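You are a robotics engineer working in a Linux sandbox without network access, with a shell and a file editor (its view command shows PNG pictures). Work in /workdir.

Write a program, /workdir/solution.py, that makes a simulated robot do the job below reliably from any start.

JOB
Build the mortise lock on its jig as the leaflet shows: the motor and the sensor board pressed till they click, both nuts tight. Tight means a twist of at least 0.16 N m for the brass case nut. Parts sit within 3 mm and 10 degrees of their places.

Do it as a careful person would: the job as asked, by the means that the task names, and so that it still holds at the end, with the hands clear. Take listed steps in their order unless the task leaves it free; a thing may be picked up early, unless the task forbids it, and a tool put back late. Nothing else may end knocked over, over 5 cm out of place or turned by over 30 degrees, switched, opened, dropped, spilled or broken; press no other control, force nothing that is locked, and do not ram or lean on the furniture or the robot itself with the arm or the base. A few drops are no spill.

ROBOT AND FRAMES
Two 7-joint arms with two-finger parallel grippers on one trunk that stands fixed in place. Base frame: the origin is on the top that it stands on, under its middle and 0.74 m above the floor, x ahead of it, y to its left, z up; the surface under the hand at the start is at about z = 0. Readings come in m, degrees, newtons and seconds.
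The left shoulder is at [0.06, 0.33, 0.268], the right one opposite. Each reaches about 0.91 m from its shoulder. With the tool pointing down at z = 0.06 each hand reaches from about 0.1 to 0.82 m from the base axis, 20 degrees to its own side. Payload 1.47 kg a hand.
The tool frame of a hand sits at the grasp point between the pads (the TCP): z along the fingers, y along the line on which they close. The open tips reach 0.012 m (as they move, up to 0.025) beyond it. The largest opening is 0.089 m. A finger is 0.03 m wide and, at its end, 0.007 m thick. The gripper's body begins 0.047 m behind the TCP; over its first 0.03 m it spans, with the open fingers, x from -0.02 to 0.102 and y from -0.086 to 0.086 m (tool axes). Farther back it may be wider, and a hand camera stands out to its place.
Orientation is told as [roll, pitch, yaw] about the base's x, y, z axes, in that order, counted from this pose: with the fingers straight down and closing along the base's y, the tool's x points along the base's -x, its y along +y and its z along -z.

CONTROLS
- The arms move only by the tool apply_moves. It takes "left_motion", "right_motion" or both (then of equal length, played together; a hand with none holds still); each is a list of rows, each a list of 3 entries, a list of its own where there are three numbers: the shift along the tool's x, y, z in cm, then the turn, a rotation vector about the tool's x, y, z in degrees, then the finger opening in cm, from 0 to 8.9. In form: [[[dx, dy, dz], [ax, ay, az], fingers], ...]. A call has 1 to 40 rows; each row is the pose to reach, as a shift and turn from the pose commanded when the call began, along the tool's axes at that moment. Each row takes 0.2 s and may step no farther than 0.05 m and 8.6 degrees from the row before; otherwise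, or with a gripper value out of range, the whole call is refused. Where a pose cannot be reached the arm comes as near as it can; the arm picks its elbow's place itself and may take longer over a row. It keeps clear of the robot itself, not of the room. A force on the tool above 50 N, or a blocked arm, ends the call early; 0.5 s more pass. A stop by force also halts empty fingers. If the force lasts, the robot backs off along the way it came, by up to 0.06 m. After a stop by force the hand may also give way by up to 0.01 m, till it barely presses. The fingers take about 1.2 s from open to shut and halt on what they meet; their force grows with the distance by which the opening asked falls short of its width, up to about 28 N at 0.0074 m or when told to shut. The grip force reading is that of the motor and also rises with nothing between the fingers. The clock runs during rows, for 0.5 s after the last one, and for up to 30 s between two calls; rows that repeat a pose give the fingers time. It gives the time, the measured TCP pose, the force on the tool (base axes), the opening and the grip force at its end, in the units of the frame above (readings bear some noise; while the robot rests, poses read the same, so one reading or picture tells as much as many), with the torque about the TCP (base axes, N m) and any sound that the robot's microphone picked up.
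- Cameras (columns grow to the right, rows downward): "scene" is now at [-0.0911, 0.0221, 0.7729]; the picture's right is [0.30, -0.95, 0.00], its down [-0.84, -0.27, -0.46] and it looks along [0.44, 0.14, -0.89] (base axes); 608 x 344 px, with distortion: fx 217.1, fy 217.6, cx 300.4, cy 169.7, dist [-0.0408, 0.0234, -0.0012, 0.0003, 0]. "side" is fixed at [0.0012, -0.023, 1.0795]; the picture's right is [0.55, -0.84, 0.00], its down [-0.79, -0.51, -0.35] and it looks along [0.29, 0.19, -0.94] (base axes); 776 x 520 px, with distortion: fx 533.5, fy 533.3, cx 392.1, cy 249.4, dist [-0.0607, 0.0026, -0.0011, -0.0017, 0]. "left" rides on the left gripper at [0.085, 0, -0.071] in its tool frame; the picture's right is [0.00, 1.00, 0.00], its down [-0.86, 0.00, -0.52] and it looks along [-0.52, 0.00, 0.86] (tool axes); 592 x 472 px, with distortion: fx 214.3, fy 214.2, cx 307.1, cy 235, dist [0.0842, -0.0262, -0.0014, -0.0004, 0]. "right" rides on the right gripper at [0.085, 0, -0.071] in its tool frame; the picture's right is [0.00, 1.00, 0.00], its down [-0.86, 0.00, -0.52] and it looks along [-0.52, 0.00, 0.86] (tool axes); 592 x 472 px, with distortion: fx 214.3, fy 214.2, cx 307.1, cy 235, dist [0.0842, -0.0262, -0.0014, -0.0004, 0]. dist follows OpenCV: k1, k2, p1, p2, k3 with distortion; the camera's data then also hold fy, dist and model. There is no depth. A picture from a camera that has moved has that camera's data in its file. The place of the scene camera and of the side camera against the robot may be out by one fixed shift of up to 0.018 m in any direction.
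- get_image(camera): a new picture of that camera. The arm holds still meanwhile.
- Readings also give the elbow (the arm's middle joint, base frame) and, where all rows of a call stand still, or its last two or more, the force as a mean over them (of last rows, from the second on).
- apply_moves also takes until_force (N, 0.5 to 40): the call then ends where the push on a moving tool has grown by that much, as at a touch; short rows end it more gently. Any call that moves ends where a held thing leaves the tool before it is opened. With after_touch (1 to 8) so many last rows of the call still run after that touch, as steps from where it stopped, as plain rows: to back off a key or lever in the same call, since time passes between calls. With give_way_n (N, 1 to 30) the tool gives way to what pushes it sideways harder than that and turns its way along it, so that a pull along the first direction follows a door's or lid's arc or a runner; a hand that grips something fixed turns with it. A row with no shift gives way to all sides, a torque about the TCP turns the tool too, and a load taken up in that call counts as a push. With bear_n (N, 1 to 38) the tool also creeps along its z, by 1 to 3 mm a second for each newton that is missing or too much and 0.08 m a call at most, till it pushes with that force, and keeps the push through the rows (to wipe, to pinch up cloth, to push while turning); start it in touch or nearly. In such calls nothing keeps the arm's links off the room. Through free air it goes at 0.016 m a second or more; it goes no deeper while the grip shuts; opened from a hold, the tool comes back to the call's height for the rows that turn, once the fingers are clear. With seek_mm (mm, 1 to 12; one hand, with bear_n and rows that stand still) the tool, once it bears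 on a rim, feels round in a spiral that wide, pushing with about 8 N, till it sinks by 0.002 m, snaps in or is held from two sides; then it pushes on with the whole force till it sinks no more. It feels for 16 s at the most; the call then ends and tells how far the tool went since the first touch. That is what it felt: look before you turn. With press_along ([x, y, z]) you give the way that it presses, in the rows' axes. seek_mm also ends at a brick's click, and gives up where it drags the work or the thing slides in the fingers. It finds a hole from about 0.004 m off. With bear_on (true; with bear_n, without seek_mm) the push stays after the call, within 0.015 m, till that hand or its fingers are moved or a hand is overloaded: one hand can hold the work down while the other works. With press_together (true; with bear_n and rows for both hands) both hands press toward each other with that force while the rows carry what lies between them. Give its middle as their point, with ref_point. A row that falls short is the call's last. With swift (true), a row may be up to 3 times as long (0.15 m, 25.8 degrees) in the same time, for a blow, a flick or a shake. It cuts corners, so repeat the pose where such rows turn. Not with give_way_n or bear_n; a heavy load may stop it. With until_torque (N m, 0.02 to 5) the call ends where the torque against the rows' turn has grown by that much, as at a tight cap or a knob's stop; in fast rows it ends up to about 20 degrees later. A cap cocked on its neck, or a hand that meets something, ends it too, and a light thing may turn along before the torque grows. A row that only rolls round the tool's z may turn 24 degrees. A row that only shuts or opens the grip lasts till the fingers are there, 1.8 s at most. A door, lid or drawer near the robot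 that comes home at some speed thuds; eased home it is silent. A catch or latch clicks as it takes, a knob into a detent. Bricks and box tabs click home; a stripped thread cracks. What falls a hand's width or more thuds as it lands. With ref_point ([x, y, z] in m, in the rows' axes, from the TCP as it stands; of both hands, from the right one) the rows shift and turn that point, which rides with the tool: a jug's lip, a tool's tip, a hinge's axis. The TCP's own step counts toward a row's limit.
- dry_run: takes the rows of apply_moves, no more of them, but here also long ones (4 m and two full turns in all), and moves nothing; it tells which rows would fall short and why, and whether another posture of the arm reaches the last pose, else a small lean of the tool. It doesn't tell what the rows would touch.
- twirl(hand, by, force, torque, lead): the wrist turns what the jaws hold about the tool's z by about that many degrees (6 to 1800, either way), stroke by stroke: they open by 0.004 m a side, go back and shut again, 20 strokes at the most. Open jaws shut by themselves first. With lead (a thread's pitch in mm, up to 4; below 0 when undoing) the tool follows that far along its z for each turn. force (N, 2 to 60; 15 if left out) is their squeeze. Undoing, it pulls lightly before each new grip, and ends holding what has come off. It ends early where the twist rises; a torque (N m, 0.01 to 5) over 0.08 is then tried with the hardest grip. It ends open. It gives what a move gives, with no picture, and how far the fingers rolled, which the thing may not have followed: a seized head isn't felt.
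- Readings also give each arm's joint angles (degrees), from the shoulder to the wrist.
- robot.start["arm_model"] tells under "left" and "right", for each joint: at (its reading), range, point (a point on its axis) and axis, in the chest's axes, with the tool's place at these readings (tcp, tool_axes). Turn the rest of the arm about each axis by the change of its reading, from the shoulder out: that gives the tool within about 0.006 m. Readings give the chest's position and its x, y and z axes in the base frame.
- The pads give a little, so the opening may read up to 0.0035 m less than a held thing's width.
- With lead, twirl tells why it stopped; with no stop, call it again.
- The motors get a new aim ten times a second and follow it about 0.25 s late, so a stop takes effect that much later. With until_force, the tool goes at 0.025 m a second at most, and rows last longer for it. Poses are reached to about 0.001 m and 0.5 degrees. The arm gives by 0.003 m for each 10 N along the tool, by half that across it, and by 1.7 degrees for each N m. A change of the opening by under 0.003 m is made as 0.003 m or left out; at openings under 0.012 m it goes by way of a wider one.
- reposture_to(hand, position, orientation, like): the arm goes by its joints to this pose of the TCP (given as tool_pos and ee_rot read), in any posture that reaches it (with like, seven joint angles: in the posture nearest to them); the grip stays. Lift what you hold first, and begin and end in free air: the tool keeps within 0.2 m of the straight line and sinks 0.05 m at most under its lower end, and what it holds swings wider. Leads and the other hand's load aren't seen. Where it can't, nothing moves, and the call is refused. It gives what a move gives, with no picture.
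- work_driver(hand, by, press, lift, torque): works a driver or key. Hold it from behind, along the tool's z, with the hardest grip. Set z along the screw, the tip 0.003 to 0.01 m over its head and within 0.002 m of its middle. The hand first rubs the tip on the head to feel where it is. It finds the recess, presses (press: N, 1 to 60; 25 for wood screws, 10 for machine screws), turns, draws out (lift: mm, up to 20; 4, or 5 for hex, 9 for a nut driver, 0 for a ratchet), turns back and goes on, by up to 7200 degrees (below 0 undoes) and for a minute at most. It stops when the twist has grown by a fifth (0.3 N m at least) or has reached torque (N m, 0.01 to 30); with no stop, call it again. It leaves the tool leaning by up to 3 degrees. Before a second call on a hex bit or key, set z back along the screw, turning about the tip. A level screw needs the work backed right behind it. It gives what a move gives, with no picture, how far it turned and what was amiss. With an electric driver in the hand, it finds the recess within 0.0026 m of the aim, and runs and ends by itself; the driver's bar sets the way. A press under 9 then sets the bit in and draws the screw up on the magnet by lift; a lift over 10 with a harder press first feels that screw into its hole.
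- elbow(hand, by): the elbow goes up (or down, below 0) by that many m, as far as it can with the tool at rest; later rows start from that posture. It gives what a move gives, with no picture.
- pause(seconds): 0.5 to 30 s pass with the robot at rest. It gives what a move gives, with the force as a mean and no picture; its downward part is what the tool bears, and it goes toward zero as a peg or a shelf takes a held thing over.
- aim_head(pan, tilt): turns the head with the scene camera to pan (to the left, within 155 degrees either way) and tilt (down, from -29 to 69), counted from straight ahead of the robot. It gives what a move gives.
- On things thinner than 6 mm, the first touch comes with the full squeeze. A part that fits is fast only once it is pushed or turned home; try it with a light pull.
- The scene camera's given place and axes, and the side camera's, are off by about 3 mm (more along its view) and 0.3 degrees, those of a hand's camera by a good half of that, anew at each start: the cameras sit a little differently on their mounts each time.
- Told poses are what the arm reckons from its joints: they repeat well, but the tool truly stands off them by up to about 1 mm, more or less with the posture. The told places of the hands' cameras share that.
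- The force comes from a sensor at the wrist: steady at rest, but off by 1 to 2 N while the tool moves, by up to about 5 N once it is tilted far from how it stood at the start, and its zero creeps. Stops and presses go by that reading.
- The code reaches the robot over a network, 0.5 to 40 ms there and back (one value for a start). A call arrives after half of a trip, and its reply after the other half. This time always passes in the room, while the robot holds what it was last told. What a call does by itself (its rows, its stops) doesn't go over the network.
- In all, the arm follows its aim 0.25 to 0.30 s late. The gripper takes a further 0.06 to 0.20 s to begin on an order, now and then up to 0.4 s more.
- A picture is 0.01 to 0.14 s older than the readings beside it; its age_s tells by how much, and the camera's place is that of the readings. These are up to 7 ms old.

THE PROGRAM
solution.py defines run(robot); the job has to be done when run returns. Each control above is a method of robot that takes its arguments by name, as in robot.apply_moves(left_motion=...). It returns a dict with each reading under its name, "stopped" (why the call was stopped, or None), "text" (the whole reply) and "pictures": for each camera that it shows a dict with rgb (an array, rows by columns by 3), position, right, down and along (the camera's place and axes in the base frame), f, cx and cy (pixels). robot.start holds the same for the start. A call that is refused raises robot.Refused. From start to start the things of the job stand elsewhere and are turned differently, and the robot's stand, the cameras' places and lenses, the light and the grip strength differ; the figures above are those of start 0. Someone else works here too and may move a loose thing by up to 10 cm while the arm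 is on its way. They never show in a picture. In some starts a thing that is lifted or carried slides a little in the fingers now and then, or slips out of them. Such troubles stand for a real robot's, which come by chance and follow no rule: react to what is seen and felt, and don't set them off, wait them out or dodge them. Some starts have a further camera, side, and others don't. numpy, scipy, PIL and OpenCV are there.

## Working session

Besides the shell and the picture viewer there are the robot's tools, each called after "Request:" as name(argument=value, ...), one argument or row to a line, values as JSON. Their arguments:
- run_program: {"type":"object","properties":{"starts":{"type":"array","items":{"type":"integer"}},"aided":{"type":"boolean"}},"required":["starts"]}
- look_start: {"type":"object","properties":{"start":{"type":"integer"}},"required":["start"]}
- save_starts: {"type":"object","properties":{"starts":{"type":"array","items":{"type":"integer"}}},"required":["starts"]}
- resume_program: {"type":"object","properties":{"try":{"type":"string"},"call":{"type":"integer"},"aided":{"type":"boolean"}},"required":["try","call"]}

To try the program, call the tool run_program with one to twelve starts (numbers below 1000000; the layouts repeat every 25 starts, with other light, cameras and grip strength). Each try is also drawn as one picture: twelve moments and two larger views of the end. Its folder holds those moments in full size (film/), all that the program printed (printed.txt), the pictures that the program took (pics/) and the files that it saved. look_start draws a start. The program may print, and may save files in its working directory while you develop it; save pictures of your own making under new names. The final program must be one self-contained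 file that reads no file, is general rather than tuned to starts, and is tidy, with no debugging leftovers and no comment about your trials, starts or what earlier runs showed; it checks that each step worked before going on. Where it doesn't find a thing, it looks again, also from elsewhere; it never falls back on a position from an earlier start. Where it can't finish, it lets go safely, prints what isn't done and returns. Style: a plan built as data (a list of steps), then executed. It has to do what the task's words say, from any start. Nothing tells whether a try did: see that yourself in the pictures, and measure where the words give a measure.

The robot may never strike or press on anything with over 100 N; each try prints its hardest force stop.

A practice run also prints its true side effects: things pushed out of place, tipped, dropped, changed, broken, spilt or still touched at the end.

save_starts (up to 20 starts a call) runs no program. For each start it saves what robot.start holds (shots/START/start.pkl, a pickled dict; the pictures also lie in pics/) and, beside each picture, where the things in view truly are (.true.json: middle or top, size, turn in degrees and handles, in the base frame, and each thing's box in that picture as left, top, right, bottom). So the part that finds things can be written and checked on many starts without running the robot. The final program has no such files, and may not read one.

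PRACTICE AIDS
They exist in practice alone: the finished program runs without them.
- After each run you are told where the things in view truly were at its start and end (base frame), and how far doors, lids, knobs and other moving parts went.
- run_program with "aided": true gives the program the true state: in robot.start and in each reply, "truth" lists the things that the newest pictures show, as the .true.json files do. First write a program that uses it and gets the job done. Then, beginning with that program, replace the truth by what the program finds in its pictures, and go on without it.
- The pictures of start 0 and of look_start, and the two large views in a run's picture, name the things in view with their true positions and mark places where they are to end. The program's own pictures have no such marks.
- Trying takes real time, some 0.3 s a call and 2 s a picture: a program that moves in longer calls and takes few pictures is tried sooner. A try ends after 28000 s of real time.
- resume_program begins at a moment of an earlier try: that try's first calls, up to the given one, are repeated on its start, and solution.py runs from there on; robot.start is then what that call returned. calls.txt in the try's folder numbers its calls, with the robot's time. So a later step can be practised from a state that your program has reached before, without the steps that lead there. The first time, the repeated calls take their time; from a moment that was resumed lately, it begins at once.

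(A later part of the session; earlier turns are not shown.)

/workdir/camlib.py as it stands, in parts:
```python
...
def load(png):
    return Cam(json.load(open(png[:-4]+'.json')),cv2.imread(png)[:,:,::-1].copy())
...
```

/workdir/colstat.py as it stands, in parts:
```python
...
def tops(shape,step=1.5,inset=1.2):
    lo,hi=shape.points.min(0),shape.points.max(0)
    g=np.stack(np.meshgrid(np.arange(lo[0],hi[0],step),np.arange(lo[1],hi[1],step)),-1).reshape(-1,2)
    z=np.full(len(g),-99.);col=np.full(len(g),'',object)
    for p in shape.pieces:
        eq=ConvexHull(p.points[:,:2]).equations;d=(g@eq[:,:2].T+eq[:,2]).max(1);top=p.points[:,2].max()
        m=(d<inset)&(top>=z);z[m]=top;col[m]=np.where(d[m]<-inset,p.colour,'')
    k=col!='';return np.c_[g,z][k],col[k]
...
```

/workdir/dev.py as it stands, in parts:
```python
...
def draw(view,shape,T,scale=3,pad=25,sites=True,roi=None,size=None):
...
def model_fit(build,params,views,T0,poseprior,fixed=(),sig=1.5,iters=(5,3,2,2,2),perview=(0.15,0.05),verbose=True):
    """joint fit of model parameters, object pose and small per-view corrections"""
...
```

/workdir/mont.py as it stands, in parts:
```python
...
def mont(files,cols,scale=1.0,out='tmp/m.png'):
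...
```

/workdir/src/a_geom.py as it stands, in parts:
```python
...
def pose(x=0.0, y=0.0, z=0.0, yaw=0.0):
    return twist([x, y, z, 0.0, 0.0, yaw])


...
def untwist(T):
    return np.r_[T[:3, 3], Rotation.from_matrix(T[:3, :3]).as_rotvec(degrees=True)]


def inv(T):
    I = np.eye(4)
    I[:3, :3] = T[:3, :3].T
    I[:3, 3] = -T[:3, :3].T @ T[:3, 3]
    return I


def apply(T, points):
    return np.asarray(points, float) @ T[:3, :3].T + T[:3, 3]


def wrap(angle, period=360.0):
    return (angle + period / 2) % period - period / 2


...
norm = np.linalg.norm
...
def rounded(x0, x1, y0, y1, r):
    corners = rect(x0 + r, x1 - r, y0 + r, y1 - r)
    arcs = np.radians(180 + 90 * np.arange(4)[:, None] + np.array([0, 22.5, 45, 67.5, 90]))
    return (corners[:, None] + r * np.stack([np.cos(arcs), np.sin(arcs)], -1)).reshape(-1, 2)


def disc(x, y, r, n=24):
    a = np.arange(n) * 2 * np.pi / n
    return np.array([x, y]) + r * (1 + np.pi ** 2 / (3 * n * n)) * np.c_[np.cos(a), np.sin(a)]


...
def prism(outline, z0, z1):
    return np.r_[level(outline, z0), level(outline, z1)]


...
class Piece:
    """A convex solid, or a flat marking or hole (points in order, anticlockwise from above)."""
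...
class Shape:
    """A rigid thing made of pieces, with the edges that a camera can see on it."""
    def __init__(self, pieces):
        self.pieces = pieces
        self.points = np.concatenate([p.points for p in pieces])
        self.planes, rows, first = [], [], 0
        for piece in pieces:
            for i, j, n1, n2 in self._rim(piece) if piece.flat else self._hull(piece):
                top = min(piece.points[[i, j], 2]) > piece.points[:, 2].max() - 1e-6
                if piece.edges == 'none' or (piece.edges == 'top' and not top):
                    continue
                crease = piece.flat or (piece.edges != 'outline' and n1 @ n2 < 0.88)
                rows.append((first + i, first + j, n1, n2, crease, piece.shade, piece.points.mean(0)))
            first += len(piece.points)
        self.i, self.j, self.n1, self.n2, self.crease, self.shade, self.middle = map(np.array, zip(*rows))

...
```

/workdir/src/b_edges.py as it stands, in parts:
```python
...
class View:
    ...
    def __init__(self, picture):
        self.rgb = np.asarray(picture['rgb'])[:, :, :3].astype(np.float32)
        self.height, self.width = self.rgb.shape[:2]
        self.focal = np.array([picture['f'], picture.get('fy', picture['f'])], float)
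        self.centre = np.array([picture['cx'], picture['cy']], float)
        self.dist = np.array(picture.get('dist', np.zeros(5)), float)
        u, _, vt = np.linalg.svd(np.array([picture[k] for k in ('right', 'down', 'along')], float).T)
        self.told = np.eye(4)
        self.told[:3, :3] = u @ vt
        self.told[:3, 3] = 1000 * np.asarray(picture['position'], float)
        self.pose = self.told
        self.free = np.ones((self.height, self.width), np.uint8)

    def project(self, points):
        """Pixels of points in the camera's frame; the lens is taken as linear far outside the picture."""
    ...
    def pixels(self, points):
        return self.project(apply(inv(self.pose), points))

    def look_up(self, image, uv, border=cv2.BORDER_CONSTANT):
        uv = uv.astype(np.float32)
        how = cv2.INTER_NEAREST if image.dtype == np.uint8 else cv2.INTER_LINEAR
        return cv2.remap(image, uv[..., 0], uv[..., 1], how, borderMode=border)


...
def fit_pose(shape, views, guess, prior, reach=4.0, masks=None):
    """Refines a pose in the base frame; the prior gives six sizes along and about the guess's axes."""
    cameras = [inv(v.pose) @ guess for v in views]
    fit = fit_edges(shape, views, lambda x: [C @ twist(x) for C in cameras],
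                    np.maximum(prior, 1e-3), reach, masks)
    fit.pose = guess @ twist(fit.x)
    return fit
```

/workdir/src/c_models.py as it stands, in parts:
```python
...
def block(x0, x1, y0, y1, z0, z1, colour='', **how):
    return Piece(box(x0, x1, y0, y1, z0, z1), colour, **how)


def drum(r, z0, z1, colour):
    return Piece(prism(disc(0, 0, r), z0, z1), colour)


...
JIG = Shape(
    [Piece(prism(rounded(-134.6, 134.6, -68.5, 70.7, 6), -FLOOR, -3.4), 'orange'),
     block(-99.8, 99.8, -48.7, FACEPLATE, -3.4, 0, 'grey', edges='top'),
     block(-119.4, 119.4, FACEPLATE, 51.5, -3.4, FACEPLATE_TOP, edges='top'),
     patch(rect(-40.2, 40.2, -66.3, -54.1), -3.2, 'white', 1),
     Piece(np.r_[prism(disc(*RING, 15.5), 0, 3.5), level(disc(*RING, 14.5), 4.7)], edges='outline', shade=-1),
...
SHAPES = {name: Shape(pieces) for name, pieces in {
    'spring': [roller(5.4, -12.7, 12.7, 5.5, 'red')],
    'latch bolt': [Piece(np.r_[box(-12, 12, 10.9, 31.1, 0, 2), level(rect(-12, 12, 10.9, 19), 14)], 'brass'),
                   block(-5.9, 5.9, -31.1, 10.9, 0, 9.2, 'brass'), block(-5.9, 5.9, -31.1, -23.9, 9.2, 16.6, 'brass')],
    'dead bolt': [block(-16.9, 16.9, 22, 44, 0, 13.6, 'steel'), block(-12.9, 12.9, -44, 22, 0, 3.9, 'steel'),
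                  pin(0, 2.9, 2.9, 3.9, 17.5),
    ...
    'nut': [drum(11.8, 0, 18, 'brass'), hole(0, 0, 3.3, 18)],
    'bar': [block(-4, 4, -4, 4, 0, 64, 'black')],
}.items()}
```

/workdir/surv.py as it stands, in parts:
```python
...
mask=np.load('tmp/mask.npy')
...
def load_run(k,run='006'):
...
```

```bash
cd /workdir && sed -i 's/eq=ConvexHull(p.points\[:,:2\]).equations/eq=ConvexHull(p.points[:,:2],qhull_options="QJ").equations/' colstat.py && python colstat.py | grep -v "^[0-9] [a-z]* \[[0-9][0-9][0-9]\."
```

```text
1 left [[59.0, 102.0, 79.0, 145.0, 148.0, 142.0], [65.0, 114.0, 88.0, 178.0, 170.0, 167.0], [74.0, 127.0, 98.0, 210.0, 202.0, 202.0]]
1 right [[66.0, 113.0, 85.0, 162.0, 158.0, 157.0], [69.0, 122.0, 91.0, 184.0, 178.0, 171.0], [73.0, 124.0, 95.0, 218.0, 208.0, 200.0]]
7 left [[52.0, 96.0, 71.0, 111.0, 114.0, 104.0], [58.0, 105.0, 77.0, 141.0, 142.0, 134.0], [64.0, 116.0, 85.0, 173.0, 174.0, 168.0]]
7 right [[59.0, 105.0, 75.0, 146.0, 149.0, 138.0], [63.0, 110.0, 80.0, 183.0, 180.0, 166.0], [67.0, 116.0, 85.0, 198.0, 195.0, 186.0]]
8 left [[54.0, 98.0, 75.0, 115.0, 118.0, 118.0], [60.0, 107.0, 82.0, 150.0, 158.0, 156.0], [72.0, 128.0, 99.0, 193.0, 198.0, 199.0]]
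8 right [[59.0, 106.0, 80.0, 121.0, 127.0, 123.0], [62.0, 111.0, 85.0, 149.0, 157.0, 158.0], [64.0, 116.0, 88.0, 170.0, 175.0, 174.0]]
9 left [[67.0, 120.0, 90.0, 154.0, 148.0, 135.0], [74.0, 133.0, 98.0, 168.0, 168.0, 159.0], [81.0, 143.0, 106.0, 206.0, 204.0, 196.0]]
9 right [[65.0, 117.0, 89.0, 152.0, 153.0, 155.0], [68.0, 122.0, 93.0, 178.0, 177.0, 175.0], [72.0, 130.0, 99.0, 183.0, 185.0, 185.0]]
bar:black                  64 u [0.49 0.52 0.56 0.59 0.6 ] v [0.15 0.21 0.24 0.3  0.37] l [-1.23 -1.15 -0.92 -0.29  0.43]
black gear:black           1650 u [0.09 0.29 0.56 0.6  0.64] v [0.05 0.15 0.27 0.33 0.36] l [-1.65 -1.38 -0.98 -0.56 -0.21]
blue tumbler:blue          3792 u [-0.15 -0.09 -0.    0.16  0.44] v [0.57 0.78 0.88 0.97 1.01] l [-0.5  -0.31 -0.09  0.27  0.43]
brass tumbler:brass        4424 u [0.59 0.64 0.82 0.87 0.9 ] v [-0.82 -0.71 -0.54 -0.1   0.25] l [-0.41 -0.32 -0.03  0.66  0.8 ]
copper tumbler:orange      5056 u [0.88 1.02 1.26 1.33 1.37] v [-0.62 -0.55 -0.44 -0.28  0.02] l [-0.29 -0.12  0.25  0.49  0.67]
cover:grey                 8371 u [0.5  0.53 0.55 0.57 0.6 ] v [0.28 0.3  0.32 0.33 0.34] l [-0.23 -0.    0.09  0.2   0.29]
cover:white                331 u [0.53 0.58 0.6  0.61 0.64] v [0.25 0.26 0.28 0.3  0.3 ] l [0.05 0.38 0.64 0.73 0.78]
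dead bolt:steel            6897 u [0.51 0.55 0.57 0.59 0.62] v [0.19 0.21 0.24 0.29 0.3 ] l [-0.11  0.02  0.36  0.75  0.79]
follower:bronze            1627 u [0.61 0.85 0.93 0.97 1.01] v [-0.3  -0.24 -0.2  -0.13 -0.07] l [-0.84 -0.67 -0.55 -0.42 -0.15]
jig:grey                   39079 u [0.48 0.52 0.55 0.58 0.64] v [0.23 0.29 0.31 0.33 0.35] l [-0.87 -0.29 -0.04  0.14  0.32]
jig:orange                 31565 u [0.53 0.72 1.02 1.07 1.12] v [-0.37 -0.28 -0.18  0.16  0.31] l [-1.12 -0.29  0.02  0.15  0.44]
jig:white                  3577 u [0.53 0.56 0.59 0.62 0.65] v [0.19 0.22 0.25 0.27 0.29] l [-0.34  0.2   0.55  0.7   0.76]
latch bolt:brass           5502 u [0.06 0.56 0.77 0.86 0.92] v [-1.04 -0.75 -0.58  0.02  0.26] l [-0.67 -0.44 -0.07  0.65  0.78]
mat                        191466 u [-0.13 -0.06  0.    0.08  0.18] v [-0.06 -0.02  0.    0.03  0.07] l [-0.46 -0.12  0.    0.09  0.2 ]
motor:brass                455 u [0.48 0.64 0.82 0.96 1.09] v [-1.34 -0.8  -0.51 -0.29  0.04] l [-1.23 -0.73 -0.22  0.06  0.33]
motor:steel                2624 u [0.18 0.47 0.55 0.58 0.6 ] v [0.07 0.22 0.27 0.32 0.34] l [-1.08 -0.33  0.09  0.3   0.71]
motor:white                1920 u [0.53 0.59 0.6  0.62 0.64] v [0.19 0.23 0.25 0.26 0.26] l [0.22 0.63 0.7  0.76 0.82]
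nut:brass                  4389 u [0.61 0.74 0.82 0.86 0.87] v [-0.74 -0.67 -0.59 -0.46 -0.27] l [-0.41 -0.27  0.02  0.35  0.7 ]
sensor board:black         275 u [0.25 0.42 0.54 0.6  1.03] v [0.11 0.22 0.31 0.34 0.36] l [-1.2  -1.04 -0.93 -0.81 -0.53]
sensor board:green         85 u [-1.18 -0.83 -0.1   1.13  1.53] v [-0.5  -0.37 -0.24  0.05  0.2 ] l [-1.01 -0.86 -0.66 -0.29  0.1 ]
sensor board:red           20 u [0.62 0.85 1.3  1.55 1.58] v [0.03 0.05 0.14 0.17 0.19] l [-0.14 -0.08  0.17  0.38  0.41]
sleeve:yellow              147 u [0.56 0.61 0.67 0.69 0.72] v [-0.64 -0.53 -0.45 -0.36 -0.29] l [0.24 0.39 0.48 0.56 0.61]
spring:red                 768 u [0.4  0.86 1.46 1.79 2.07] v [-0.22 -0.06  0.05  0.12  0.2 ] l [-0.76 -0.55 -0.31 -0.04  0.26]
white gear:white           4282 u [0.56 0.59 0.61 0.62 0.64] v [0.22 0.23 0.24 0.25 0.26] l [0.49 0.62 0.67 0.72 0.76]
```

```bash
cd /workdir && python - <<'EOF'
from surv import *
V,tr,J=load_run(9)
ims=[]
def pin_(p): return [Piece(prism(disc(0,0,p['r']),0,p['h'])),Piece(prism(disc(0,0,p['c']),p['h'],160),edges='outline')]
H=[v for v in V if v.side in('left','right') and v.tag=='survey']
for P,T,ix in ((dict(r=48,h=10,c=31),pose(60,330),(13,20,21)),(dict(r=48,h=10,c=31),pose(60,-330),(7,8,9)),(dict(r=55,h=35,c=25),pose(0,0),(8,9,19))):
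    P,T,D=model_fit(pin_,P,[V[i] for i in ix],T,[3,3,0.01,0.01,0.01,.01],sig=8,iters=(10,7,5,3,2),perview=(0.4,0.1))
    ims+=[draw(V[i],Shape(pin_(P)),T,size=420,pad=30) for i in ix[:2]]
mont(ims,6,1,'tmp/m.png')
import pickle
s=[]
for k in (0,1,7,9):
    d=pickle.load(open(f'shots/{k}/start.pkl','rb'));s.append(d['pictures']['scene']['rgb'][:,:,::-1])
mont(s,2,1.3,'tmp/m2.png')
EOF
```

```text
9 right [305.36 169.21  15.    -0.13   0.11 -90.18] [-0.04 -1.12  1.42 -0.1   0.15 -0.06] 0.68
9 left [304.36 169.32  15.    -0.17   0.13 -90.09] [-1.73 -0.54 -0.38  0.04  0.01  0.05] 0.69
match 0.824 pose [ 59.29 329.24   0.    -0.    -0.     0.  ]
r=63.60(±0.2), h=8.05(±0.4), c=47.65
match 0.819 pose [  59.86 -330.33    0.     -0.      0.      0.  ]
r=63.53(±0.2), h=8.20(±0.4), c=47.64(±0.1)
match 0.34 pose [ 0.06 -0.57  0.    0.    0.   -0.  ]
r=50.00(±0.1), h=42.63(±0.2), c=30.71
```

View /workdir/tmp/m.png

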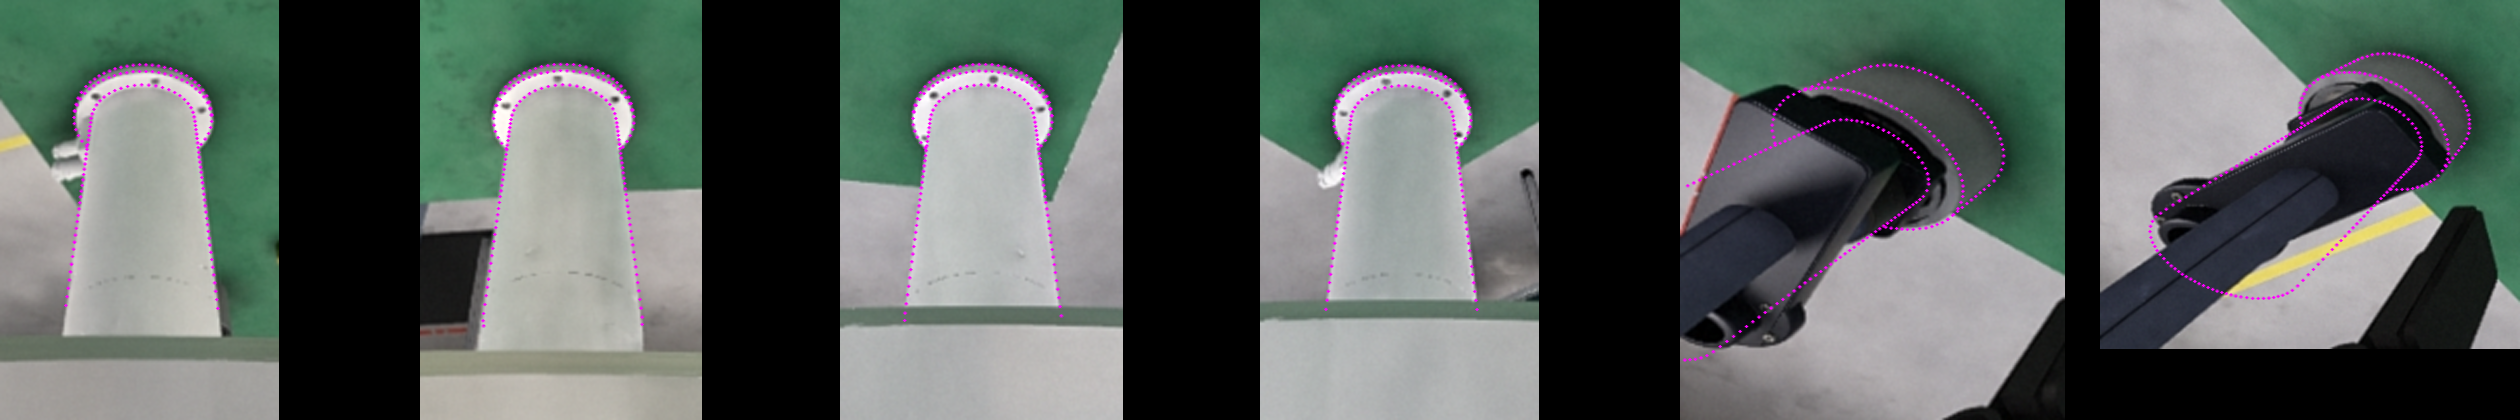

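View /workdir/tmp/m2.png

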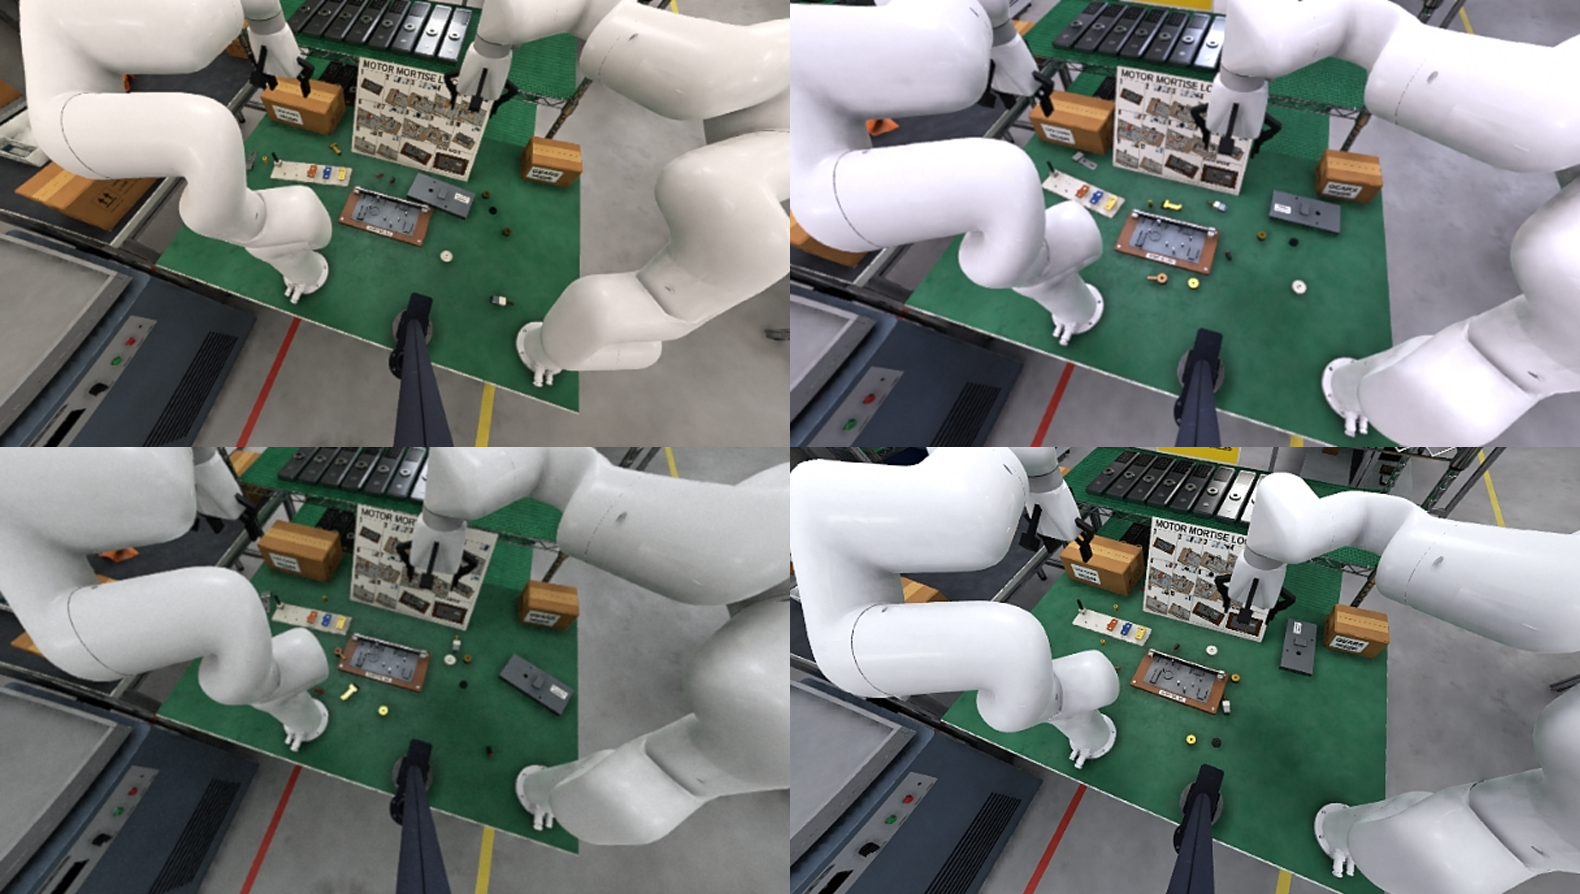

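```bash
cd /workdir && python - <<'EOF'
import re
s=open('src/a_geom.py').read()
s=s.replace('''        self.planes, rows, first = [], [], 0
''','''        self.low, self.high = self.points.min(0), self.points.max(0)
        self.solids = [p for p in pieces if not p.flat]
        self.planes, rows, first = [], [], 0
''')
s+='''
    def clearance(self, points):
        """About how far points lie outside the solids, which are taken to reach down to the table."""
        gaps = np.full(len(points), np.inf)
        near = np.maximum(self.low - points, points - self.high)[:, :2].max(1) < 30
        near &= points[:, 2] < self.high[2] + 30
        if near.any():
            walls = [planes[planes[:, 2] > -0.1] for planes in self.planes]
            gaps[near] = np.min([(w[:, :3] @ points[near].T + w[:, 3:]).max(0) for w in walls], 0)
        return gaps
'''
open('src/a_geom.py','w').write(s)
s=open('src/c_models.py').read()
s=s.replace("'bar': [block(-4, 4, -4, 4, 0, 64, 'black')],\n","""'bar': [block(-4, 4, -4, 4, 0, 64, 'black')],
    'tray': [Piece(prism(rounded(-135.5, 135.5, -37.7, 37.7, 5), 0, 8), 'white', 'outline')],
    'socket': [block(-9.7, 9.7, -9.7, 9.7, 0, 24, 'white')],
    'leaflet': [Piece(np.array([[x, y, z] for x in (-210.5, 210.5)
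                                for y, z in ((-98, 0), (-100.3, 4), (46, 258), (98, 0))], float), 'print')],
    'large carton': [block(-130, 130, -78, 78, 0, 106, 'card')],
    'small carton': [block(-80, 80, -60, 60, 0, 85, 'card')],
    'column': [drum(63.6, 0, 8, ''), drum(47.7, 8, 200, '')],
    'pole': [drum(52, 0, 700, '')],
""")
open('src/c_models.py','w').write(s)
EOF
cat > src/d_find.py <<'EOF'


# ---------------------------------------------------------------- finding things by colour and outline

# Ranges of log(red / green), log(blue / green) and log brightness, all measured against the mat.
COLOURS = {
    'mat': (-0.2, 0.2, -0.08, 0.08, -1.2, 0.4),
    'black': (0.35, 0.7, 0.1, 0.4, -3.0, -0.65),
    'grey': (0.48, 0.62, 0.24, 0.38, -0.5, 0.4),
    'steel': (0.45, 0.65, 0.15, 0.36, -0.5, 1.2),
    'white': (0.53, 0.66, 0.17, 0.32, 0.42, 1.2),
    'print': (0.45, 1.1, -0.2, 0.36, -1.5, 1.2),
    'brass': (0.6, 0.92, -1.2, -0.1, -0.8, 1.2),
    'yellow': (0.58, 0.82, -1.0, -0.3, -0.3, 1.2),
    'bronze': (0.8, 1.05, -0.35, -0.08, -1.1, 0.3),
    'orange': (0.95, 1.4, -0.65, -0.12, -0.4, 0.8),
    'card': (0.75, 1.25, -0.8, -0.15, -0.8, 0.9),
    'red': (1.15, 2.6, -0.12, 0.25, -0.9, 0.6),
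    'blue': (-0.2, 0.25, 0.65, 1.2, -0.8, 0.6),
    'green': (-1.5, -0.4, -0.55, -0.15, -1.3, 0.1),
}


def colour_image(view, colour):
    """How well each pixel fits a colour, from 0 to 1."""
    if not view.colours:
        rgb = view.rgb + 4
        green = (rgb[..., 0] < 0.74 * rgb[..., 1]) & (rgb[..., 2] < 0.92 * rgb[..., 1]) & (view.free > 0)
        mat = np.median(rgb[green], 0) if green.any() else np.array([65.0, 114.0, 86.0])
        logs = np.log(rgb / mat)
        view.colours['measures'] = (logs[..., 0] - logs[..., 1], logs[..., 2] - logs[..., 1],
                                    np.log((rgb / mat * [0.48, 1, 0.67]).max(2)))
    if colour not in view.colours:
        ranges = np.reshape(COLOURS[colour], (3, 2))
        miss = sum(((m - np.clip(m, *r)) / soft) ** 2
                   for m, r, soft in zip(view.colours['measures'], ranges, (0.12, 0.1, 0.25)))
        view.colours[colour] = np.exp(-miss).astype(np.float16)
    return view.colours[colour].astype(np.float32)


def cover_up(view, mask, shape, placement, grow=0):
    """Clears the pixels of a mask that a shape covers."""
    for piece in shape.solids:
        points = apply(inv(view.pose) @ placement, piece.points)
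        if (points[:, 2] < 10).any():
            a, b = points[points[:, 2] >= 10, None], points[None, points[:, 2] < 10]
            points = np.r_[a[:, 0], (a + (b - a) * (a[..., 2:] - 10) / (a[..., 2:] - b[..., 2:])).reshape(-1, 3)]
        if len(points):
            outline = cv2.convexHull(np.round(view.project(points)).astype(np.int32))
            cv2.fillConvexPoly(mask, outline, 0)
            if grow:
                cv2.polylines(mask, [outline], True, 0, 2 * grow)


class Chart:
    """What some pictures show on a level plane, cell by cell."""
    CELL = 2.0

    def __init__(self, views, z):
        eyes = np.array([v.pose[:3, 3] for v in views])
        reach = np.maximum(1.3 * (eyes[:, 2:] - z), 200)
        self.z, self.corner = z, (eyes[:, :2] - reach).min(0)
        self.size = np.ceil(((eyes[:, :2] + reach).max(0) - self.corner) / self.CELL).astype(int) + 1
        self.weight, self.sheets, self.layers = np.zeros(self.size, np.float32), [], {}
        for view, eye, r in zip(views, eyes, reach):
            window = tuple(slice(a, b) for a, b in zip(self.cells(eye[:2] - r), self.cells(eye[:2] + r)))
            xy = self.corner + self.CELL * np.moveaxis(np.mgrid[window], 0, -1)
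            points = np.dstack([xy, np.full(xy.shape[:2], z)])
            uv = view.pixels(points).astype(np.float32)
            distance = norm(points - eye, axis=2)
            weight = view.look_up(view.free, uv) * ((eye[2] - z) / distance) ** 4 * (250 / distance) ** 2
            self.weight[window] += weight
            self.sheets.append((view, window, uv, weight.astype(np.float32)))

    def cells(self, xy):
        return np.clip(np.round((xy - self.corner) / self.CELL).astype(int), 0, self.size - 1)

    def layer(self, colour, any_view=False):
        """A colour's fit in each cell: the mean of the pictures, or the best of them."""
        if (colour, any_view) not in self.layers:
            layer = np.zeros(self.size, np.float32)
            for view, window, uv, weight in self.sheets:
                seen = view.look_up(colour_image(view, colour), uv)
                if any_view:
                    layer[window] = np.maximum(layer[window], seen * (weight > 0))
                else:
                    layer[window] += seen * weight / (self.weight[window] + 1e-9)
            self.layers[colour, any_view] = layer
        return self.layers[colour, any_view]


def stencil(shape, z):
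    """Sample places inside a shape's outline, by colour, and on a ring around it."""
    size = (shape.high - shape.low)[:2]
    step, band = max(1.0, np.sqrt(size.prod()) / 30), 1.5 + size.max() / 80
    axes = [np.arange(a - 3 * band, b + 3 * band, step) for a, b in zip(shape.low[:2], shape.high[:2])]
    grid = np.stack(np.meshgrid(*axes), -1).reshape(-1, 2)
    outside, colours = np.full(len(grid), np.inf), np.full(len(grid), '', object)
    for piece in sorted((p for p in shape.pieces if p.colour), key=lambda p: p.points[:, 2].max()):
        sides = ConvexHull(piece.points[:, :2]).equations
        gap = (grid @ sides[:, :2].T + sides[:, 2]).max(1)
        outside = np.minimum(outside, gap)
        colours[gap < 0] = np.where(gap[gap < 0] < -0.6 * band, piece.colour, '')
    groups = {c: grid[colours == c] for c in sorted(set(colours) - {'', 'green'})}
    groups['ring'] = grid[(outside > band) & (outside < 3 * band)]
    shuffle = np.random.default_rng(0).permutation
    return {c: shuffle(g)[:160 if c == 'ring' else 120 // (len(groups) - 1)] for c, g in groups.items()}


def candidates(chart, shape, period, ground, allowed, count=4):
    """The places and turns at which a shape's stencil best fits a chart."""
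    groups = stencil(shape, chart.z)
    layers = {c: chart.layer(c) for c in groups if c != 'ring'}
    layers['ring'] = np.max([chart.layer(g, True) for g in ground], 0)
    key = min((c for c in groups if c != 'ring'), key=lambda c: layers[c].sum())
    anchor = groups[key][norm(groups[key] - groups[key].mean(0), axis=1).argmin()]
    radius = norm(shape.points[:, :2] - anchor, axis=1).max()
    stride = int(1 + radius / 45)
    seeds = np.argwhere(layers[key][::stride, ::stride] > 0.3) * stride
    xy = chart.corner + chart.CELL * seeds
    keep = allowed(np.c_[xy, np.full(len(xy), chart.z)])
    seeds, xy, found = seeds[keep], xy[keep], []
    if not len(seeds):
        return []
    margin = int((radius + 40) / chart.CELL)
    flat = {c: np.pad(layer, margin).ravel() for c, layer in layers.items()}
    pitch = np.array([chart.size[1] + 2 * margin, 1])
    start = (seeds + margin) @ pitch
    yaws = np.arange(0, max(period, 1), 360 / (24 if radius < 20 else 36 if radius < 60 else 72))
    scores = np.ones((len(yaws), len(seeds)))
    for row, yaw in zip(scores, yaws):
        for c, points in groups.items():
            steps = np.round((points - anchor) @ pose(yaw=yaw)[:2, :2].T / chart.CELL).astype(int) @ pitch
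            share = 1.0 if c == 'ring' else 1 / (len(groups) - 1)
            row *= (0.02 + flat[c][start[:, None] + steps].mean(1)) ** share
    while len(found) < count and scores.max() > 0.1:
        i, j = np.unravel_index(scores.argmax(), scores.shape)
        found.append((scores[i, j], pose(*xy[j], 0, yaws[i]) @ pose(*-anchor)))
        alike = np.abs(wrap(yaws - yaws[i], max(period, 1))) < 40
        scores[np.ix_(alike, norm(xy - xy[j], axis=1) < max(10, radius / 2))] = 0
    return found
EOF
sed -i 's/        self.free = np.ones((self.height, self.width), np.uint8)/&\n        self.colours = {}/' src/b_edges.py
cat > det0.py <<'EOF'
from surv import *
import time,sys
for k in map(int,sys.argv[1:]):
    V,tr,J=load_run(k);H=[v for v in V if v.tag=='survey']
    for v in H: v.pose=v.told;v.free=mask.copy()
    t=time.time();known=[(SHAPES['column'],pose(60,330)),(SHAPES['column'],pose(60,-330)),(SHAPES['pole'],pose())]
    for v in H:
        for s,T in known: cover_up(v,v.free,s,T,2)
    def allowed(P): return np.min([s.clearance(apply(inv(T),P)) for s,T in known],0)>0
    charts={};ims=[]
    SH=dict(SHAPES,jig=JIG)
    for name,z,z0,period,ground in [('leaflet',0,0,180,['mat']),('large carton',0,0,180,['mat']),('small carton',0,0,180,['mat']),('jig',10,15,360,['mat']),('tray',10,0,180,['mat']),('cover',10,0,360,['mat']),('dead bolt',10,0,360,['mat']),('latch bolt',10,0,360,['mat']),('motor',10,0,360,['mat']),('follower',10,0,360,['mat']),('white gear',10,0,0,['mat']),('nut',10,0,0,['mat']),('nut',10,0,0,['mat']),('black gear',10,0,0,['mat']),('sensor board',10,0,360,['mat']),('spring',10,0,180,['mat']),('sleeve',10,0,0,['mat']),('sleeve',10,0,0,['mat']),('brass tumbler',18,16,360,['white','mat']),('blue tumbler',18,16,360,['white','mat']),('copper tumbler',18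,16,360,['white','mat']),('bar',50,8,90,['white','mat'])]:
        if z not in charts: charts[z]=Chart(H,z)
        t0=time.time();sh=SH[name];out=[]
        for sc,T in candidates(charts[z],sh,period,ground,allowed):
            T[2,3]=z0
            big=(sh.high-sh.low).max()>150
            vs=sorted((v for v in H if v.look_up(v.free,v.pixels(apply(T,sh.points))[None]).mean()>(0.1 if big else 0.6)),key=lambda v:norm(v.pose[:3,3]-T[:3,3]))[:5 if big else 3]
            if not vs: continue
            f=fit_pose(sh,vs,T,[10,10,0,0,0,4] if big else [4,4,0,0,0,8 if period else 0],12 if big else 5)
            out.append((sc*f.match,sc,f.match,f.pose))
        out.sort(key=lambda o:-o[0])
        if not out: print(name,'NONE');continue
        T=out[0][3];e=min([untwist(inv(T0)@T) for n,T0 in tr if n==name]or[untwist(T)],key=lambda e:norm(e[:2]))
        print(f'{name:15s} err {e[0]:6.1f} {e[1]:6.1f} {wrap(e[5],period or 1):6.1f} ',' '.join(f'({o[1]:.2f},{o[2]:.2f}'+(')' if norm((o[3]-T)[:2,3])<15 else '*)') for o in out),f'{time.time()-t0:.1f}s')
        known.append((sh,T))
        if z==0:
            for v in H: cover_up(v,v.free,sh,T,2)
    print(time.time()-t)
    c=charts[10];mont([(255*np.dstack([c.layer('steel'),c.layer('mat',True)*0.4,np.maximum(c.layer('brass'),c.layer('orange'))])).astype(np.uint8)[::-1,::-1]],1,1.5,'tmp/m.png')
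EOF
python det0.py 9 7
```

```text
9 right [305.36 169.21  15.    -0.13   0.11 -90.18] [-0.04 -1.12  1.42 -0.1   0.15 -0.06] 0.68
9 left [304.36 169.32  15.    -0.17   0.13 -90.09] [-1.73 -0.54 -0.38  0.04  0.01  0.05] 0.69
leaflet         err  320.6  228.9   74.9  (0.52,0.07) (0.49,0.07*) (0.44,0.08*) (0.42,0.07*) 0.8s
large carton    err  593.9  551.2   63.3  (0.24,0.09) (0.22,0.09*) (0.21,0.05*) (0.28,0.04*) 0.4s
small carton    err  635.5 -310.9   73.7  (0.42,0.13) (0.54,0.09) (0.41,0.06) (0.34,0.05*) 0.1s
jig             err  594.1  112.3  -85.7  (0.13,0.19) (0.15,0.08*) (0.12,0.07*) (0.15,0.05*) 1.1s
tray            err  415.8  468.7   89.3  (0.41,0.41) (0.43,0.28*) (0.29,0.18*) (0.31,0.07*) 0.1s
cover           err    1.1   -1.5    0.0  (0.58,0.54) (0.54,0.23*) (0.53,0.11*) (0.52,0.08*) 0.2s
dead bolt       err   -0.1    1.1   -0.2  (0.96,0.71) (0.86,0.36) (0.71,0.22*) (0.65,0.19*) 0.6s
latch bolt      err    0.6   -0.2   -0.1  (0.72,0.62) (0.53,0.23) (0.50,0.14*) (0.50,0.14*) 0.4s
motor           err -426.6 -160.9   53.9  (0.28,0.21) (0.25,0.17*) (0.32,0.12*) (0.25,0.15*) 0.1s
follower        err   -0.5    6.3 -167.1  (0.20,0.12) (0.18,0.06*) 0.3s
white gear      err    1.4   -1.1   -0.0  (0.99,0.54) (0.56,0.19) (0.47,0.17) (0.54,0.15*) 0.2s
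nut             err   -2.0   -2.0    0.0  (0.54,0.59) (0.47,0.25*) (0.48,0.24*) (0.51,0.18*) 0.0s
nut             err  524.0 -197.3    0.0  (0.47,0.25) (0.48,0.24*) (0.51,0.18*) (0.45,0.16*) 0.0s
black gear      err   -0.9    2.7   -0.0  (0.94,0.56) (0.49,0.26) (0.39,0.23) (0.38,0.21) 0.3s
sensor board    err  262.3  774.8  179.2  (0.37,0.24) (0.33,0.23*) (0.26,0.17) (0.24,0.18*) 0.4s
spring          err -615.5  321.3   77.2  (0.28,0.24) (0.29,0.12*) (0.22,0.13*) (0.22,0.11*) 0.0s
sleeve          err   -1.1    0.6    0.0  (0.43,0.68) (0.40,0.27*) (0.40,0.16*) (0.44,0.14*) 0.4s
sleeve          err  420.4  140.0   -0.0  (0.40,0.27) (0.40,0.16*) (0.40,0.16*) (0.44,0.14*) 0.0s
brass tumbler   err -269.4 -162.9  169.0  (0.52,0.26) (0.53,0.22) (0.55,0.20*) (0.57,0.19*) 0.1s
blue tumbler NONE
copper tumbler  err   -0.7    1.2    0.1  (0.90,0.69) (0.87,0.57) (0.60,0.40*) (0.61,0.28) 0.1s
bar             err   -1.4    0.7    7.5  (0.79,0.55) (0.76,0.13*) (0.80,0.09*) (0.78,0.09*) 0.2s
6.741153001785278
7 right [304.53 170.61  15.    -0.03   0.16 -89.81] [-1.47  0.74 -0.5  -0.05  0.15  0.11] 0.59
7 left [304.02 169.76  15.    -0.24   0.28 -90.02] [-1.13 -0.4   0.73 -0.28 -0.06  0.05] 0.64
leaflet         err  305.3  243.3   80.4  (0.55,0.06) (0.50,0.06*) (0.42,0.06*) (0.51,0.04*) 0.8s
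large carton    err  574.7  534.3   65.5  (0.26,0.06) (0.27,0.03*) (0.26,0.02*) (0.27,0.02*) 0.4s
small carton    err  637.1 -298.2   76.9  (0.44,0.08) (0.56,0.06) (0.40,0.05) (0.35,0.04*) 0.1s
jig             err  358.9  465.3   92.7  (0.14,0.09) (0.11,0.09*) (0.13,0.07*) (0.11,0.07*) 1.1s
tray            err  228.9 -463.9   -0.2  (0.33,0.37) (0.34,0.33*) (0.33,0.32*) (0.33,0.26*) 0.1s
cover           err   -0.8   -0.5   -0.1  (0.96,0.57) (0.57,0.40) (0.51,0.06*) (0.50,0.06*) 0.2s
dead bolt       err   -0.5   -0.2   -0.4  (0.97,0.71) (0.91,0.37) (0.65,0.21*) (0.66,0.18*) 0.6s
latch bolt      err  106.4   -5.2  -22.3  (0.56,0.11) (0.58,0.09*) (0.56,0.08*) (0.58,0.07) 0.4s
motor           err   -1.6   -0.1    1.6  (0.90,0.54) (0.25,0.22*) (0.23,0.22*) (0.29,0.13*) 0.1s
follower        err -421.4 -631.4  113.0  (0.12,0.22) (0.19,0.03*) 0.5s
white gear      err    0.5    0.8    0.0  (1.00,0.62) (0.53,0.25*) (0.50,0.17*) (0.49,0.18) 0.2s
nut             err   -1.3    0.4    0.0  (0.83,0.66) (0.66,0.66*) (0.54,0.19*) (0.42,0.13) 0.0s
nut             err   -1.0   -0.4    0.0  (0.66,0.66) (0.54,0.19*) (0.35,0.17*) (0.35,0.11) 0.0s
black gear      err   -0.7    0.8    0.0  (0.96,0.52) (0.40,0.29*) (0.42,0.17) (0.45,0.16) 0.4s
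sensor board    err    0.8    0.3   -1.7  (0.70,0.47) (0.36,0.36*) (0.36,0.26*) (0.36,0.21) 0.4s
spring          err    1.5   -1.4    0.7  (0.70,0.73) (0.50,0.73) (0.50,0.40) (0.49,0.34) 0.0s
sleeve          err   -0.1    1.7   -0.0  (0.51,0.83) (0.42,0.17*) (0.33,0.12*) (0.39,0.08*) 0.4s
sleeve          err   -0.1    1.7   -0.0  (0.40,0.83) (0.35,0.24) (0.42,0.17*) (0.39,0.08*) 0.0s
brass tumbler   err  414.0  -30.6   76.6  (0.51,0.21) (0.52,0.20) (0.52,0.16*) (0.51,0.14*) 0.2s
blue tumbler NONE
copper tumbler  err   -0.9   -0.6   -0.5  (0.66,0.65) (0.45,0.43) (0.49,0.33) (0.44,0.30) 0.1s
bar             err   -1.3   -0.1   13.2  (0.71,0.60) (0.70,0.21*) (0.84,0.11*) (0.86,0.09*) 0.1s
7.02254319190979
```

```bash
cd /workdir && cat > det1.py <<'EOF'
from surv import *
ims=[]
for k in (9,7):
    V,tr,J=load_run(k);H=[v for v in V if v.tag=='survey']
    c=Chart(H,0)
    a=(255*np.dstack([c.layer('print')*(1-c.layer('mat',True)),c.layer('mat',True)*0.5,c.layer('card')])).astype(np.uint8)[::-1,::-1]
    rgb=np.zeros((*c.size,3),np.float32)
    for view,window,uv,weight in c.sheets: rgb[window]+=view.look_up(view.rgb,uv)*(weight/(c.weight[window]+1e-9))[...,None]
    ims+=[a,rgb.astype(np.uint8)[::-1,::-1,::-1]]
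mont(ims,2,1,'tmp/m.png')
EOF
python det1.py
```

```text
9 right [305.36 169.21  15.    -0.13   0.11 -90.18] [-0.04 -1.12  1.42 -0.1   0.15 -0.06] 0.68
9 left [304.36 169.32  15.    -0.17   0.13 -90.09] [-1.73 -0.54 -0.38  0.04  0.01  0.05] 0.69
7 right [304.53 170.61  15.    -0.03   0.16 -89.81] [-1.47  0.74 -0.5  -0.05  0.15  0.11] 0.59
7 left [304.02 169.76  15.    -0.24   0.28 -90.02] [-1.13 -0.4   0.73 -0.28 -0.06  0.05] 0.64
```

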